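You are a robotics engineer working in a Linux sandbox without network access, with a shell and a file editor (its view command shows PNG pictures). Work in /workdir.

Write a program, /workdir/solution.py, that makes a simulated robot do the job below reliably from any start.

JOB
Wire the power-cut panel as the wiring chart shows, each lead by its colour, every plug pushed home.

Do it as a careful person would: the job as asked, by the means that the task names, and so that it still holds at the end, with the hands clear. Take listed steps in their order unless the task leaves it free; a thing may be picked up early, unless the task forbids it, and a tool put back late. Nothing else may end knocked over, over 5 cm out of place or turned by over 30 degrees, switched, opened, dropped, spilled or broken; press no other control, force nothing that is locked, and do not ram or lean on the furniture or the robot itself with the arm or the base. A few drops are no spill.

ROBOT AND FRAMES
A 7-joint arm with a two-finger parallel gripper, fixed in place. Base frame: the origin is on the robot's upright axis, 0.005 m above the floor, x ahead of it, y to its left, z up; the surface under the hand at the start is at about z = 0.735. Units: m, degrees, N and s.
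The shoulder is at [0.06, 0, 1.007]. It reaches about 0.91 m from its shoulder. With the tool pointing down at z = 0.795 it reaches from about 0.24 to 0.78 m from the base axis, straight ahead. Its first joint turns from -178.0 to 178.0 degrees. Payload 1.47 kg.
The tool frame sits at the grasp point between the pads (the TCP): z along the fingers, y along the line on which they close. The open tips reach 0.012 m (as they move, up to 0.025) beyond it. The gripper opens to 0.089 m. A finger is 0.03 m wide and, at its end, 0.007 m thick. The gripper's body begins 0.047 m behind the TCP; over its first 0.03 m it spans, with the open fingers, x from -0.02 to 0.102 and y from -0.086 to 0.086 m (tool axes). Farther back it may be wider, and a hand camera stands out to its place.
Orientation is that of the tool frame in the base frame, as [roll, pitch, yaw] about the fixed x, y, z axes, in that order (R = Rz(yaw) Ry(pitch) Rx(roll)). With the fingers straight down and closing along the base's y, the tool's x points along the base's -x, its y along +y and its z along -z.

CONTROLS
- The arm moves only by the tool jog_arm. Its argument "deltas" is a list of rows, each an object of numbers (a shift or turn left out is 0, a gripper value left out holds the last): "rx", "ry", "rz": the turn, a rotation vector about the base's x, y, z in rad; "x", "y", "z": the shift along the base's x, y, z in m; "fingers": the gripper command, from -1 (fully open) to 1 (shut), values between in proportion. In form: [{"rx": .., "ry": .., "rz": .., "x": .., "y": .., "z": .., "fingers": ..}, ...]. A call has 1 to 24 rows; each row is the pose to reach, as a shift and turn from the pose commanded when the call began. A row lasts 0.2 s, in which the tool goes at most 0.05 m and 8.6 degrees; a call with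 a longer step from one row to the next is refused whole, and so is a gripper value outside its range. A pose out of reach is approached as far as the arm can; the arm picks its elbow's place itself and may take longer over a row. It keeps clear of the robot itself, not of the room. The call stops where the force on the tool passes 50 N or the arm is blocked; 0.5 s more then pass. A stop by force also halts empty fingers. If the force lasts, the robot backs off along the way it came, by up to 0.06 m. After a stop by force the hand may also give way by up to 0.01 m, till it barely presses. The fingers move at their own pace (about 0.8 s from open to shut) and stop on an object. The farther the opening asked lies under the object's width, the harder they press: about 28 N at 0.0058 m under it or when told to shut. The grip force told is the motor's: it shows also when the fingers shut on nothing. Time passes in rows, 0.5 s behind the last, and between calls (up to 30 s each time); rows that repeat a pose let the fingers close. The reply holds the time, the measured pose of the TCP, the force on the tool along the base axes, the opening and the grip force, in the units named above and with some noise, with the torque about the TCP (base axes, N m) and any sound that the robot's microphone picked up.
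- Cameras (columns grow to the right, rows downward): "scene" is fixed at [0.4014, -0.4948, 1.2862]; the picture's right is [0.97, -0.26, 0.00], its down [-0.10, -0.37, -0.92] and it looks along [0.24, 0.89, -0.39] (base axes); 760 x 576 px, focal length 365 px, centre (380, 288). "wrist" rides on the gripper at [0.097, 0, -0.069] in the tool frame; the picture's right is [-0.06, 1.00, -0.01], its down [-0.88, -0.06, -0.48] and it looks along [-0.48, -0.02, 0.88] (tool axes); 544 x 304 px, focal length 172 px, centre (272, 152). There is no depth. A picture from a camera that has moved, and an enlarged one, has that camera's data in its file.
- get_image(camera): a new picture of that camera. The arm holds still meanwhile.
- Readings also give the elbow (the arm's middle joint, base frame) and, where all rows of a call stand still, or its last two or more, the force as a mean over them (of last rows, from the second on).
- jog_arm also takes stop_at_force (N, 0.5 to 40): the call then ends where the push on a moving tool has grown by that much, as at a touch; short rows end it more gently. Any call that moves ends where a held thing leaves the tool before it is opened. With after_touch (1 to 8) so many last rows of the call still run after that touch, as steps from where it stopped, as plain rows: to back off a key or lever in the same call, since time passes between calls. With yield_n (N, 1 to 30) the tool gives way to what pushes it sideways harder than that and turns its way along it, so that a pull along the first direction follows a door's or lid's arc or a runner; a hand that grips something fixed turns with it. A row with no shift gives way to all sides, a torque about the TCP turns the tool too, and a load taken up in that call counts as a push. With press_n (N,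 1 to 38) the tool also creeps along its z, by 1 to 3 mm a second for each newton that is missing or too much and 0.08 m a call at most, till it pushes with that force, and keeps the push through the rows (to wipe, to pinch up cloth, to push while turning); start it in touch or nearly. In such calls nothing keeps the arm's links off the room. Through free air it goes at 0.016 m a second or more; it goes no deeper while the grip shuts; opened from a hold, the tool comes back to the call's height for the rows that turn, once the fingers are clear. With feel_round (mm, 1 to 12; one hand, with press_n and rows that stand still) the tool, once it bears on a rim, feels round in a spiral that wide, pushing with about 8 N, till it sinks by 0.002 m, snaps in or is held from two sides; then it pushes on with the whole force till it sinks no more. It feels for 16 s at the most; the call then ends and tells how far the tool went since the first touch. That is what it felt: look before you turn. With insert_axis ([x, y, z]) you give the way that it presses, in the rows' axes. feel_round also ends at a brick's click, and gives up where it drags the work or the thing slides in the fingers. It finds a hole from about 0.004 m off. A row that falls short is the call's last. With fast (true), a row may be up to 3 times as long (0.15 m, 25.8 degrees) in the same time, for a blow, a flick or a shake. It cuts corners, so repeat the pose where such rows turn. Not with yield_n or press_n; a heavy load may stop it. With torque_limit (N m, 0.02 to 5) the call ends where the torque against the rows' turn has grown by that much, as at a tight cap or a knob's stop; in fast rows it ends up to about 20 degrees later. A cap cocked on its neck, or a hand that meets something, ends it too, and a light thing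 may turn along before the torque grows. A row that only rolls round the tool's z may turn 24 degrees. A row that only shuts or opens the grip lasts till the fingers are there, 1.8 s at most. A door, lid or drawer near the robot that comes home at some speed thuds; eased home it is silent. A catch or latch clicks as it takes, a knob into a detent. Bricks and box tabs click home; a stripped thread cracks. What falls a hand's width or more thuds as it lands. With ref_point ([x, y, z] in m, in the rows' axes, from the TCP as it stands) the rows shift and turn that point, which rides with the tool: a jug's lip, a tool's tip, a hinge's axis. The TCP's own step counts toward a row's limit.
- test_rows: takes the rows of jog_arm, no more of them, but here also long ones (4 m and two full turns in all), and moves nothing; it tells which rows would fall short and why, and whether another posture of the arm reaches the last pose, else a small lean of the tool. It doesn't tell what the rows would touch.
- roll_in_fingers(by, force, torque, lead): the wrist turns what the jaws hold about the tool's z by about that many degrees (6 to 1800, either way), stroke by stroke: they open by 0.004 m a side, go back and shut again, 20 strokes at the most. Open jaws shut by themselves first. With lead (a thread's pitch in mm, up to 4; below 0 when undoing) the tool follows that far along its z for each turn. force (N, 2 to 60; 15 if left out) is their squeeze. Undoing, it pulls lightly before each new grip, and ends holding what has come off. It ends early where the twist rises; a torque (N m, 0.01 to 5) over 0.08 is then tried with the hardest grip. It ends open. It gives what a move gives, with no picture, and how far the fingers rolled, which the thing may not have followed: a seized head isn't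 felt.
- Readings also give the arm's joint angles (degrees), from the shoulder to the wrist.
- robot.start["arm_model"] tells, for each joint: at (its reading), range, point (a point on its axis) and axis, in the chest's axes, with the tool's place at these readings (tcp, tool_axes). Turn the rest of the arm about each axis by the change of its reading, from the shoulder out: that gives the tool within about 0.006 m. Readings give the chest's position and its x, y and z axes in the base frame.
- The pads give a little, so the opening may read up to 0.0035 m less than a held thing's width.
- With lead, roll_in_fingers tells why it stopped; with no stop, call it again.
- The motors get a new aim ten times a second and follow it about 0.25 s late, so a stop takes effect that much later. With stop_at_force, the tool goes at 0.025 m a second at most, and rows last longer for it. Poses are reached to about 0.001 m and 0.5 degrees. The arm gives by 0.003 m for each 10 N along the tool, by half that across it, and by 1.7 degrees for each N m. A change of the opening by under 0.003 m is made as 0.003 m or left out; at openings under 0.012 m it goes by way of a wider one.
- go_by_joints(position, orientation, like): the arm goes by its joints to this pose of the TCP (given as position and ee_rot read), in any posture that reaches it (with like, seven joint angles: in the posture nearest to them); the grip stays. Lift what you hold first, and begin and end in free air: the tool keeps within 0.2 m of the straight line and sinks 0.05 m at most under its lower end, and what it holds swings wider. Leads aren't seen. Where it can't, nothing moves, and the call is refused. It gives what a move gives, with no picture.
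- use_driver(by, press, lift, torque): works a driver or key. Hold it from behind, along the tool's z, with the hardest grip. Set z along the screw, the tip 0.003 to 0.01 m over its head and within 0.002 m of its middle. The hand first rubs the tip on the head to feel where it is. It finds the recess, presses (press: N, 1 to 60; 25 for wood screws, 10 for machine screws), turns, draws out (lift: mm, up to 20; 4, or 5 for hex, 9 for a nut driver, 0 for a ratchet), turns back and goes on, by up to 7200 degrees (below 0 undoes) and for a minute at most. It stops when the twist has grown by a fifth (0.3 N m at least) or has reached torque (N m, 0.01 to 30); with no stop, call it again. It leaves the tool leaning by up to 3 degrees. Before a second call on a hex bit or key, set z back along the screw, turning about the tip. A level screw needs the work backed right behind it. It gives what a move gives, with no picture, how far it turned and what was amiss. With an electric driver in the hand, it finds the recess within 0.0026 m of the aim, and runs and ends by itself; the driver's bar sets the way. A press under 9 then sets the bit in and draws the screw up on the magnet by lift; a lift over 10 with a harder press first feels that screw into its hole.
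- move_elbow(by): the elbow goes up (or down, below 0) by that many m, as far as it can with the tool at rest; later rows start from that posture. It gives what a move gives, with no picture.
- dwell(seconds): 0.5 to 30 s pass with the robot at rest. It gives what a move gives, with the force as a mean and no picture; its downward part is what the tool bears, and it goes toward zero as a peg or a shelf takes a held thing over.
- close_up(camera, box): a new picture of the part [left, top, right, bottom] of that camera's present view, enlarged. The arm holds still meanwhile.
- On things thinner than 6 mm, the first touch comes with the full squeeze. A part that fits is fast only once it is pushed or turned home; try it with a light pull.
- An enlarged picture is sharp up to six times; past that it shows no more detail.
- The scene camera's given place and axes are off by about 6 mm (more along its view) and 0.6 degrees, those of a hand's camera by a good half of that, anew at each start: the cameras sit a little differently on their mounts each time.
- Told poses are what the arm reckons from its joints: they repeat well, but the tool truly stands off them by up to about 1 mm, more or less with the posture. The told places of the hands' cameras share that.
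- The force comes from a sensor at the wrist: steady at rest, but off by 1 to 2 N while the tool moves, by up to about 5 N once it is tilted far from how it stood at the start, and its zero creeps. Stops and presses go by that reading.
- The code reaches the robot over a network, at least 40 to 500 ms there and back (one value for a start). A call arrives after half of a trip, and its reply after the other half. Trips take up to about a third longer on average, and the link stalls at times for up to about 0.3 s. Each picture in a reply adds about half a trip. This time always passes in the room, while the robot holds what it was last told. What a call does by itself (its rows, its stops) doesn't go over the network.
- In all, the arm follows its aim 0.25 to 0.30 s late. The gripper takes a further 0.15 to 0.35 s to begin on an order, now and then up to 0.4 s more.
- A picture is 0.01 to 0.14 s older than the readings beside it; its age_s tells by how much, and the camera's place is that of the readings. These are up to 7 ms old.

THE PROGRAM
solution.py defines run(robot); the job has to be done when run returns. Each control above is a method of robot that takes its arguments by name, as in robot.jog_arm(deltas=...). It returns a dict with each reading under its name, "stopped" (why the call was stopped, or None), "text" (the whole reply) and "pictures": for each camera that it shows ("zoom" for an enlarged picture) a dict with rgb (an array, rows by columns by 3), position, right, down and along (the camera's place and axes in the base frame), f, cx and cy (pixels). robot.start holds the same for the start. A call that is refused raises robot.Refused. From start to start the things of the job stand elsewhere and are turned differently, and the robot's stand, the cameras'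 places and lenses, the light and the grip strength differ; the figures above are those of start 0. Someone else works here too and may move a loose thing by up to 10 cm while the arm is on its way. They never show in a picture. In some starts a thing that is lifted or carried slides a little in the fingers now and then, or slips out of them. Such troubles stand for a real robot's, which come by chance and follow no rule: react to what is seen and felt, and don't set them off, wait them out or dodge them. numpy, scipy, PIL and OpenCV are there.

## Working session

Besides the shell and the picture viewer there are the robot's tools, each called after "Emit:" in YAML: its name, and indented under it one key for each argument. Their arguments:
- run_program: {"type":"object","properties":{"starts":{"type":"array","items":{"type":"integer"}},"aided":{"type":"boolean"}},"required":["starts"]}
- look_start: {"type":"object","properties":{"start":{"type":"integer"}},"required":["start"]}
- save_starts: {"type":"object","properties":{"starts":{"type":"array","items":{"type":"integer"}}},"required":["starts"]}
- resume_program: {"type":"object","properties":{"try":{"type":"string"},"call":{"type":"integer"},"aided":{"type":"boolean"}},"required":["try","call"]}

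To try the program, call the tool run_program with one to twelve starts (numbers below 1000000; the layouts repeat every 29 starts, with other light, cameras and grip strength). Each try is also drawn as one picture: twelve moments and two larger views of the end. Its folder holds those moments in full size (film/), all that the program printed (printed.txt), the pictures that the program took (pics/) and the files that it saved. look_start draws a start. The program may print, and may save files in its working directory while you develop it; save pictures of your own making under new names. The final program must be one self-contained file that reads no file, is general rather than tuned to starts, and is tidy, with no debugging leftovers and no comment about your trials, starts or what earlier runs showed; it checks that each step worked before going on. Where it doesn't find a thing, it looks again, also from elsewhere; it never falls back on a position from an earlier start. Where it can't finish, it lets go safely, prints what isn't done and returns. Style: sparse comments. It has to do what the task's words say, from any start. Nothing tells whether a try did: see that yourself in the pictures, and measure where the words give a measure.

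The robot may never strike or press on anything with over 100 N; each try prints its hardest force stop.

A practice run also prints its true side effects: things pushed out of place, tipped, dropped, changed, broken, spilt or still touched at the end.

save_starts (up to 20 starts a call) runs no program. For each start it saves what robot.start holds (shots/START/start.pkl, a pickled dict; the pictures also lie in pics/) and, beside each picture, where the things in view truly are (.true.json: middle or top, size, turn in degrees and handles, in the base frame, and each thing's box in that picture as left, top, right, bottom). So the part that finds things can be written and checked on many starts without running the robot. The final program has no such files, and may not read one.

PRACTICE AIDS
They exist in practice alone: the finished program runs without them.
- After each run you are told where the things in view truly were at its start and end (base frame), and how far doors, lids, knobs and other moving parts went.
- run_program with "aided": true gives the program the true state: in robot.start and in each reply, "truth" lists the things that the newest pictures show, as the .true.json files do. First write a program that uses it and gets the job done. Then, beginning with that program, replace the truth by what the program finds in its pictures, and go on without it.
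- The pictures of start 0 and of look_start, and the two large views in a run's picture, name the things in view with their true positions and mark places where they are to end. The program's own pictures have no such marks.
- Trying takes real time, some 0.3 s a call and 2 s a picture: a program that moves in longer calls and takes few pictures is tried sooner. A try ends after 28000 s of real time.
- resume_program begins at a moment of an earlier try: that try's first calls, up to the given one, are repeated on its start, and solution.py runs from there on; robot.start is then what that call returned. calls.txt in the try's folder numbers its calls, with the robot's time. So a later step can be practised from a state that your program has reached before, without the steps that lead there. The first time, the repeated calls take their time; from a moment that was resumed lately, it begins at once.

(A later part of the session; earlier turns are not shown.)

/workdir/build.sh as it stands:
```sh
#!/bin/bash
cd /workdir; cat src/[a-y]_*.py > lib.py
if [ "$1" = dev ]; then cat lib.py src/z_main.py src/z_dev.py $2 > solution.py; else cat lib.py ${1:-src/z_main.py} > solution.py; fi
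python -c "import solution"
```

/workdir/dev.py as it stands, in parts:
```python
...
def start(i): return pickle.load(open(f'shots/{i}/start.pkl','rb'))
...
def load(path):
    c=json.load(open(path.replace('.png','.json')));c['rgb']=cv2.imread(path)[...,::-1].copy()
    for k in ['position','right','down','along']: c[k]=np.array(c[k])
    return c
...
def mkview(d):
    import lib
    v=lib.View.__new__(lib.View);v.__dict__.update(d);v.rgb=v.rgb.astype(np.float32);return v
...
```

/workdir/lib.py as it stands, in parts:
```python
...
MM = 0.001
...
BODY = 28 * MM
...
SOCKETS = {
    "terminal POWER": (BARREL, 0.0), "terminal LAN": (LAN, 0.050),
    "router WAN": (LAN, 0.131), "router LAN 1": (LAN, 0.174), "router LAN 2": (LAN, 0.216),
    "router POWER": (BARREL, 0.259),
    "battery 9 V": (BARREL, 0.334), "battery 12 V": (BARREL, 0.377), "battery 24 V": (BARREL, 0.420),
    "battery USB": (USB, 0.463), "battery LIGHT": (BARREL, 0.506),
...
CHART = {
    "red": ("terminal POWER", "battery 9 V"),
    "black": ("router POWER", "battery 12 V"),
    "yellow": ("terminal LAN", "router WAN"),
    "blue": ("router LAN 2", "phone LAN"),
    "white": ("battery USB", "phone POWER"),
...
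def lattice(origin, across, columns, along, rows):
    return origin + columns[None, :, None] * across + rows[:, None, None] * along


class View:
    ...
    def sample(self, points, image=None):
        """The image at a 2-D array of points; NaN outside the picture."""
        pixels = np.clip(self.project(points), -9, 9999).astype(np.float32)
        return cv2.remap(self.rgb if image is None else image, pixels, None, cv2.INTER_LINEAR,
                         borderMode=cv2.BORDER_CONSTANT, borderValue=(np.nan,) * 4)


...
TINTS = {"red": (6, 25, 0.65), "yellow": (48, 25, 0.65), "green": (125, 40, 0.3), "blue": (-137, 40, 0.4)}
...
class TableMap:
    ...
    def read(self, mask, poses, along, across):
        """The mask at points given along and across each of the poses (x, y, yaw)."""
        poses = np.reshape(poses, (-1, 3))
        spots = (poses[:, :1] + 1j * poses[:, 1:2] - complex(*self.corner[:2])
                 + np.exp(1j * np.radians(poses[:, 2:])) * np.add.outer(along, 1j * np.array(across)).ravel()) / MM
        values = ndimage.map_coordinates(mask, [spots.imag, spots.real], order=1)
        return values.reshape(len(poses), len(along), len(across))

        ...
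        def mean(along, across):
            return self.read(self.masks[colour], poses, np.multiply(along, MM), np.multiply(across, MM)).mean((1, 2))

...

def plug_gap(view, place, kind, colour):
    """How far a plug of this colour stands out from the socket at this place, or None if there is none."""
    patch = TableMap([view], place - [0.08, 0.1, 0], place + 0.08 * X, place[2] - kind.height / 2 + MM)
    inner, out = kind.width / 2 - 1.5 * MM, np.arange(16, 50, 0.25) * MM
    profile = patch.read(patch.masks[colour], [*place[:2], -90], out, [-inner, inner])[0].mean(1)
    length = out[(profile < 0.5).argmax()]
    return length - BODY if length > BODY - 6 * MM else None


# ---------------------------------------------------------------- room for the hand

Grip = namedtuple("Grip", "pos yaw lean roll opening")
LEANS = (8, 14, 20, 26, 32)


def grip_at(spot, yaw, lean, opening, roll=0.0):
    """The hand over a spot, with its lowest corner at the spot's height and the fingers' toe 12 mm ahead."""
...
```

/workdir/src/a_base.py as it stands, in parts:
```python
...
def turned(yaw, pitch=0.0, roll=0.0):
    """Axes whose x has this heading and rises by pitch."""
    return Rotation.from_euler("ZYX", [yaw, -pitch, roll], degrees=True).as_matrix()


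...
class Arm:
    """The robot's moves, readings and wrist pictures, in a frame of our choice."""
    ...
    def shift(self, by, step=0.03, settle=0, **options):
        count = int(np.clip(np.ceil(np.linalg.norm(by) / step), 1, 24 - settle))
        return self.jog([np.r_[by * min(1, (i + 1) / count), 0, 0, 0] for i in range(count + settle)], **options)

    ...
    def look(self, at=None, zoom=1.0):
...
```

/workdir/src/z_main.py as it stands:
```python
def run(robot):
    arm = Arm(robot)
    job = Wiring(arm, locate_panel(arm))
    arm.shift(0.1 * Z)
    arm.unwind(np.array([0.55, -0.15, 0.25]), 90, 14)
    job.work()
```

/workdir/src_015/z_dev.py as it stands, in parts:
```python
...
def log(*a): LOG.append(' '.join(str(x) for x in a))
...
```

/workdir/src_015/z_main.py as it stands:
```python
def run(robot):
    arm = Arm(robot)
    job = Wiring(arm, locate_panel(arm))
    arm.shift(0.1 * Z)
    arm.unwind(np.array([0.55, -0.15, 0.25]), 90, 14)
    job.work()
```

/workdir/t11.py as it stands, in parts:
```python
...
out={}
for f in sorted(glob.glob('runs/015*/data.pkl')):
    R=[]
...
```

View /workdir/pics/m1.png

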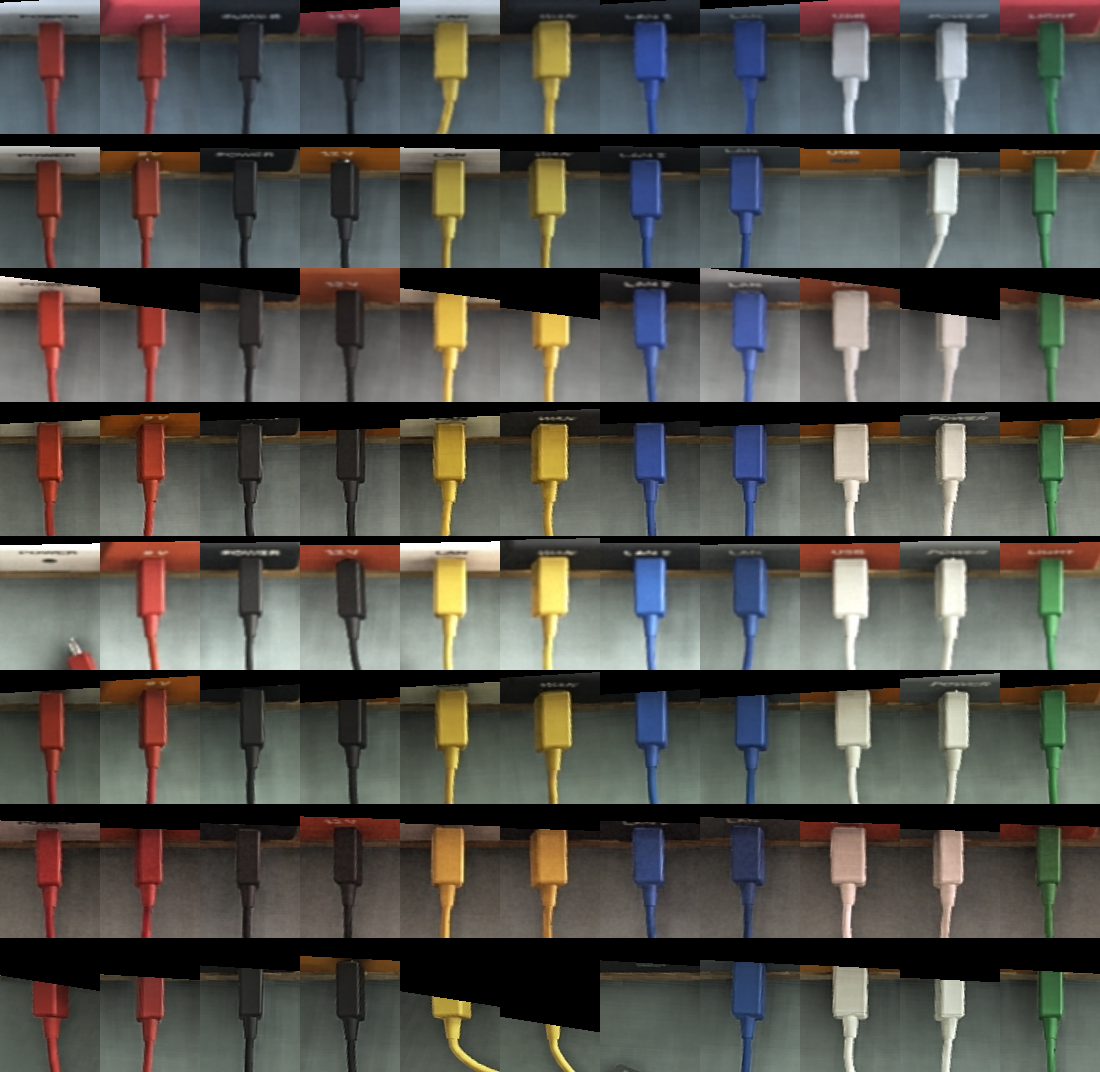

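```bash
cd /workdir && python - <<'E'
s=open('src/c_leads.py').read()
a=s.index("def plug_gap(")
s=s[:a]+'''def plug_gap(view, place, kind, colour):
    """How far the back of a plug stands out from where it would be with its front at this place; None with no plug."""
    if colour in TINTS:
        tint = np.cos(np.radians(TINTS[colour][0] - np.arange(0, 360, 120)))
    else:
        tint = np.full(3, 0.5 if colour == "white" else -0.5)
    gaps, half = np.arange(-10, 16, 0.25) * MM, kind.width / 2
    across = np.array([-half - 6 * MM, 1.5 * MM - half, half - 1.5 * MM, half + 6 * MM])
    points = lattice(place - [0, BODY - MM, kind.height / 2 - 2 * MM], -Y, gaps, X, across)
    left, *shoulders, right = np.log(view.sample(points) + 12) @ tint
    body = np.mean(shoulders, 0) - (left + right) / 2
    step = np.nan_to_num(-15 * ndimage.gaussian_filter1d(body, 5, order=1))[:-16]
    return gaps[step.argmax()] if step.max() > 0.15 else None


'''
open('src/c_leads.py','w').write(s)
E
./build.sh dev; cat > t17.py <<'E'
import dev,pickle,glob,collections,inspect,lib
from lib import *
exec(inspect.getsource(plug_gap).replace('return gaps[step.argmax()] if step.max() > 0.15 else None','return gaps[step.argmax()]*1000,step.max()'))
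for f in sorted(glob.glob('runs/015*/data.pkl')):
    pos,neg=collections.defaultdict(list),[]
    for n,s in enumerate(pickle.load(open(f,'rb'))['surveys'][:20]):
        views=[dev.mkview(v) for v in s['views']]
        for c in CHART:
            for so in CHART[c]:
                p=s['sockets'][so];v=min(views,key=lambda v:abs(v.pos[0]-p[0]));r=plug_gap(v,p,SOCKETS[so][0],c)
                if so in s['filled']: pos[c].append(r)
                elif r[1]>0.12: neg.append('%d %s %.0f %.2f'%(n,so,*r))
    print(f[9:15],' '.join('%s %.1f..%.1f %.2f'%(c,np.min(r,0)[0],np.max(r,0)[0],np.min(r,0)[1]) for c,r in pos.items()),neg[:6],len(neg))
E
python t17.py
```

```text
start2 white -0.8..10.8 0.48 green -0.5..0.0 0.23 black 0.0..0.8 0.49 yellow -0.2..0.8 0.56 red -0.5..0.2 0.47 blue -0.5..0.8 0.47 ['0 terminal POWER -2 0.26', '0 terminal LAN -8 0.46', '0 router WAN 8 0.76', '1 terminal POWER -2 0.26', '1 terminal LAN -8 0.42', '1 router WAN 8 0.76'] 18
start3 black -7.0..11.8 0.01 yellow 0.0..1.8 0.57 white -10.0..9.5 0.00 blue -10.0..-0.5 0.00 green -0.5..-0.2 0.19 red 0.8..0.8 0.42 ['0 phone POWER 8 0.71', '1 phone POWER 9 0.73', '2 phone POWER 10 0.93', '3 phone POWER 9 0.70', '4 phone POWER 9 0.68', '5 phone POWER 9 0.77'] 26
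start4 black 0.0..0.8 0.58 yellow -0.5..1.0 0.70 blue 0.0..1.5 0.52 red -0.5..0.5 0.56 white 0.8..11.0 0.30 green 0.2..0.2 0.31 ['0 router POWER 10 0.13', '1 router POWER 10 0.13'] 2
start5 black 0.5..4.2 0.66 yellow -0.8..0.5 0.87 red -0.2..0.2 0.69 white -2.0..7.5 0.31 green 0.2..0.8 0.38 blue 0.0..0.2 0.63 [] 0
start6 black 0.2..2.3 0.61 white -1.5..11.5 0.28 yellow 0.0..0.5 0.60 blue -0.2..0.2 0.50 green 0.2..0.8 0.31 red -0.5..-0.2 0.61 [] 0
start7 red -1.8..1.0 0.39 black -1.0..1.0 0.94 yellow -0.5..0.8 0.43 white -2.5..11.0 0.34 green -1.2..0.5 0.21 blue -1.2..0.0 0.56 ['0 battery USB 4 0.38', '0 battery LIGHT 6 0.35', '1 battery USB 4 0.33', '1 battery LIGHT 6 0.34', '2 battery USB 3 0.38', '2 battery LIGHT 6 0.34'] 10
start8 yellow 0.2..1.8 0.55 black -0.5..10.8 0.27 red 0.0..2.3 0.51 blue -0.2..1.2 0.24 white -2.3..5.8 0.55 ['0 terminal POWER -6 0.20', '0 router POWER 12 0.57', '0 battery 12 V 5 0.62', '0 battery USB 9 0.23', '0 phone POWER 7 0.80', '1 router POWER 12 0.40'] 40
start9 black 0.5..2.5 0.62 white -1.0..9.0 0.41 blue 0.0..0.8 0.38 green 0.8..1.5 0.26 yellow 0.5..1.8 0.26 red 0.8..2.0 0.61 ['0 terminal POWER 3 0.28', '0 battery 9 V 7 0.17', '0 terminal LAN 10 0.38', '0 router LAN 2 11 0.40', '1 terminal POWER 4 0.30', '1 battery 9 V 8 0.18'] 29
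```

```bash
cd /workdir && cat > src/z_exp3.py <<'E'
np.set_printoptions(precision=1, suppress=True, linewidth=200)
def run(robot):
    robot.start["pictures"] = robot.get_image(camera="wrist")["pictures"]
    arm = Arm(robot)
    arm.origin, arm.frame = np.array([418.2, 497.8, 748.7]) * MM, turned(-53.5)
    ims = []
    def snap():
        ims.append(arm.look(arm.pos, 2).rgb[:, 100:444, ::-1].astype(np.uint8))
        print(arm.pos * 1000, arm.force, arm.opening, str(arm.reply['stopped'])[:30])
    snap()
    arm.shift((0.12 - arm.pos[2]) * Z, step=0.015); snap()
    arm.shift((0.22 - arm.pos[2]) * Z, step=0.01, stop_at_force=4); snap()
    pull = arm.force * [1, 1, 0]
    arm.shift((0.09 - arm.pos[2]) * Z, step=0.01); snap()
    arm.shift(0.03 * pull / np.linalg.norm(pull), step=0.01); snap()
    arm.shift((0.22 - arm.pos[2]) * Z, step=0.01, stop_at_force=4); snap()
    cv2.imwrite('v.png', np.vstack([np.hstack(ims[:3]), np.hstack(ims[3:])]))
    print([k for k in arm.reply])
E
./build.sh src/z_exp3.py
```

```text
(no output)
```

Emit:
resume_program:
  try: "015_start3"
  call: 452
  aided: true

```text
start 3: the program ran to its end; ended at 735 s after 12 calls; force stops 0; side effects: none; picture: runs/016_start3/film.png
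truly, at the start (base frame, m): red lead middle [0.533, 0.129, 0.751]; red plug middle [0.385, 0.351, 0.755], turned 32.0 degrees; red plug middle [0.676, -0.092, 0.755], turned -129.0 degrees; black lead middle [0.487, 0.274, 0.751]; black plug middle [0.396, 0.405, 0.755], turned 22.0 degrees; black plug middle [0.578, 0.152, 0.755], turned -176.0 degrees; yellow lead middle [0.416, 0.318, 0.751]; yellow plug middle [0.328, 0.443, 0.755], turned 35.0 degrees; yellow plug middle [0.504, 0.192, 0.755], turned -144.0 degrees; blue lead middle [0.503, 0.097, 0.751]; blue plug middle [0.317, 0.334, 0.755], turned 50.0 degrees; blue plug middle [0.686, -0.147, 0.755], turned -128.0 degrees; white lead middle [0.786, -0.067, 0.753]; white plug middle [0.725, 0.054, 0.754], turned 29.0 degrees; white plug middle [0.859, -0.181, 0.755], turned -137.0 degrees; green lead middle [0.785, -0.057, 0.753]
truly, at the end (base frame, m): red lead middle [0.611, 0.119, 0.755]; red plug middle [0.427, 0.288, 0.755], turned 36.0 degrees; red plug middle [0.697, -0.1, 0.756], turned -158.0 degrees; black lead middle [0.504, 0.203, 0.763]; black plug middle [0.426, 0.33, 0.755], turned 17.0 degrees; black plug middle [0.63, 0.187, 0.783], turned -54.0 degrees; yellow lead middle [0.406, 0.327, 0.763]; yellow plug middle [0.437, 0.451, 0.783], turned -51.0 degrees; yellow plug middle [0.496, 0.228, 0.756], turned -115.0 degrees; blue lead middle [0.538, 0.08, 0.755]; blue plug middle [0.333, 0.316, 0.755], turned 34.0 degrees; blue plug middle [0.794, -0.028, 0.783], turned -54.0 degrees; white lead middle [0.661, 0.031, 0.793]; white plug middle [0.682, 0.118, 0.784], turned -52.0 degrees; white plug middle [0.758, 0.016, 0.783], turned -57.0 degrees; green lead middle [0.771, -0.049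, 0.753]
[503.1 -90.5  58.2] [ 0.2 -1.1 -0.4] 0.0141 None
[500.8 -87.5 115.2] [ -0.6   8.  -10. ] 0.0133 None
[498.8 -85.5 115.9] [-0.   4.5 -6.6] 0.0137 stopped in row 2: the force on
[500.  -87.4  92.6] [-0.2 -1.2 -0.1] 0.0141 None
[499.6 -56.6  92.1] [-0.2 -1.  -0.4] 0.0141 None
[499.6 -57.  221. ] [-0.4 -0.9 -0.3] 0.0141 None
['stopped', 'text', 't', 'position', 'ee_rot', 'wrist_force', 'torque', 'opening', 'grip_force', 'joint angles', 'elbow', "joints allow a turn about the tool's z of", 'chest position', 'chest axes', 'truth', 'pictures']
```

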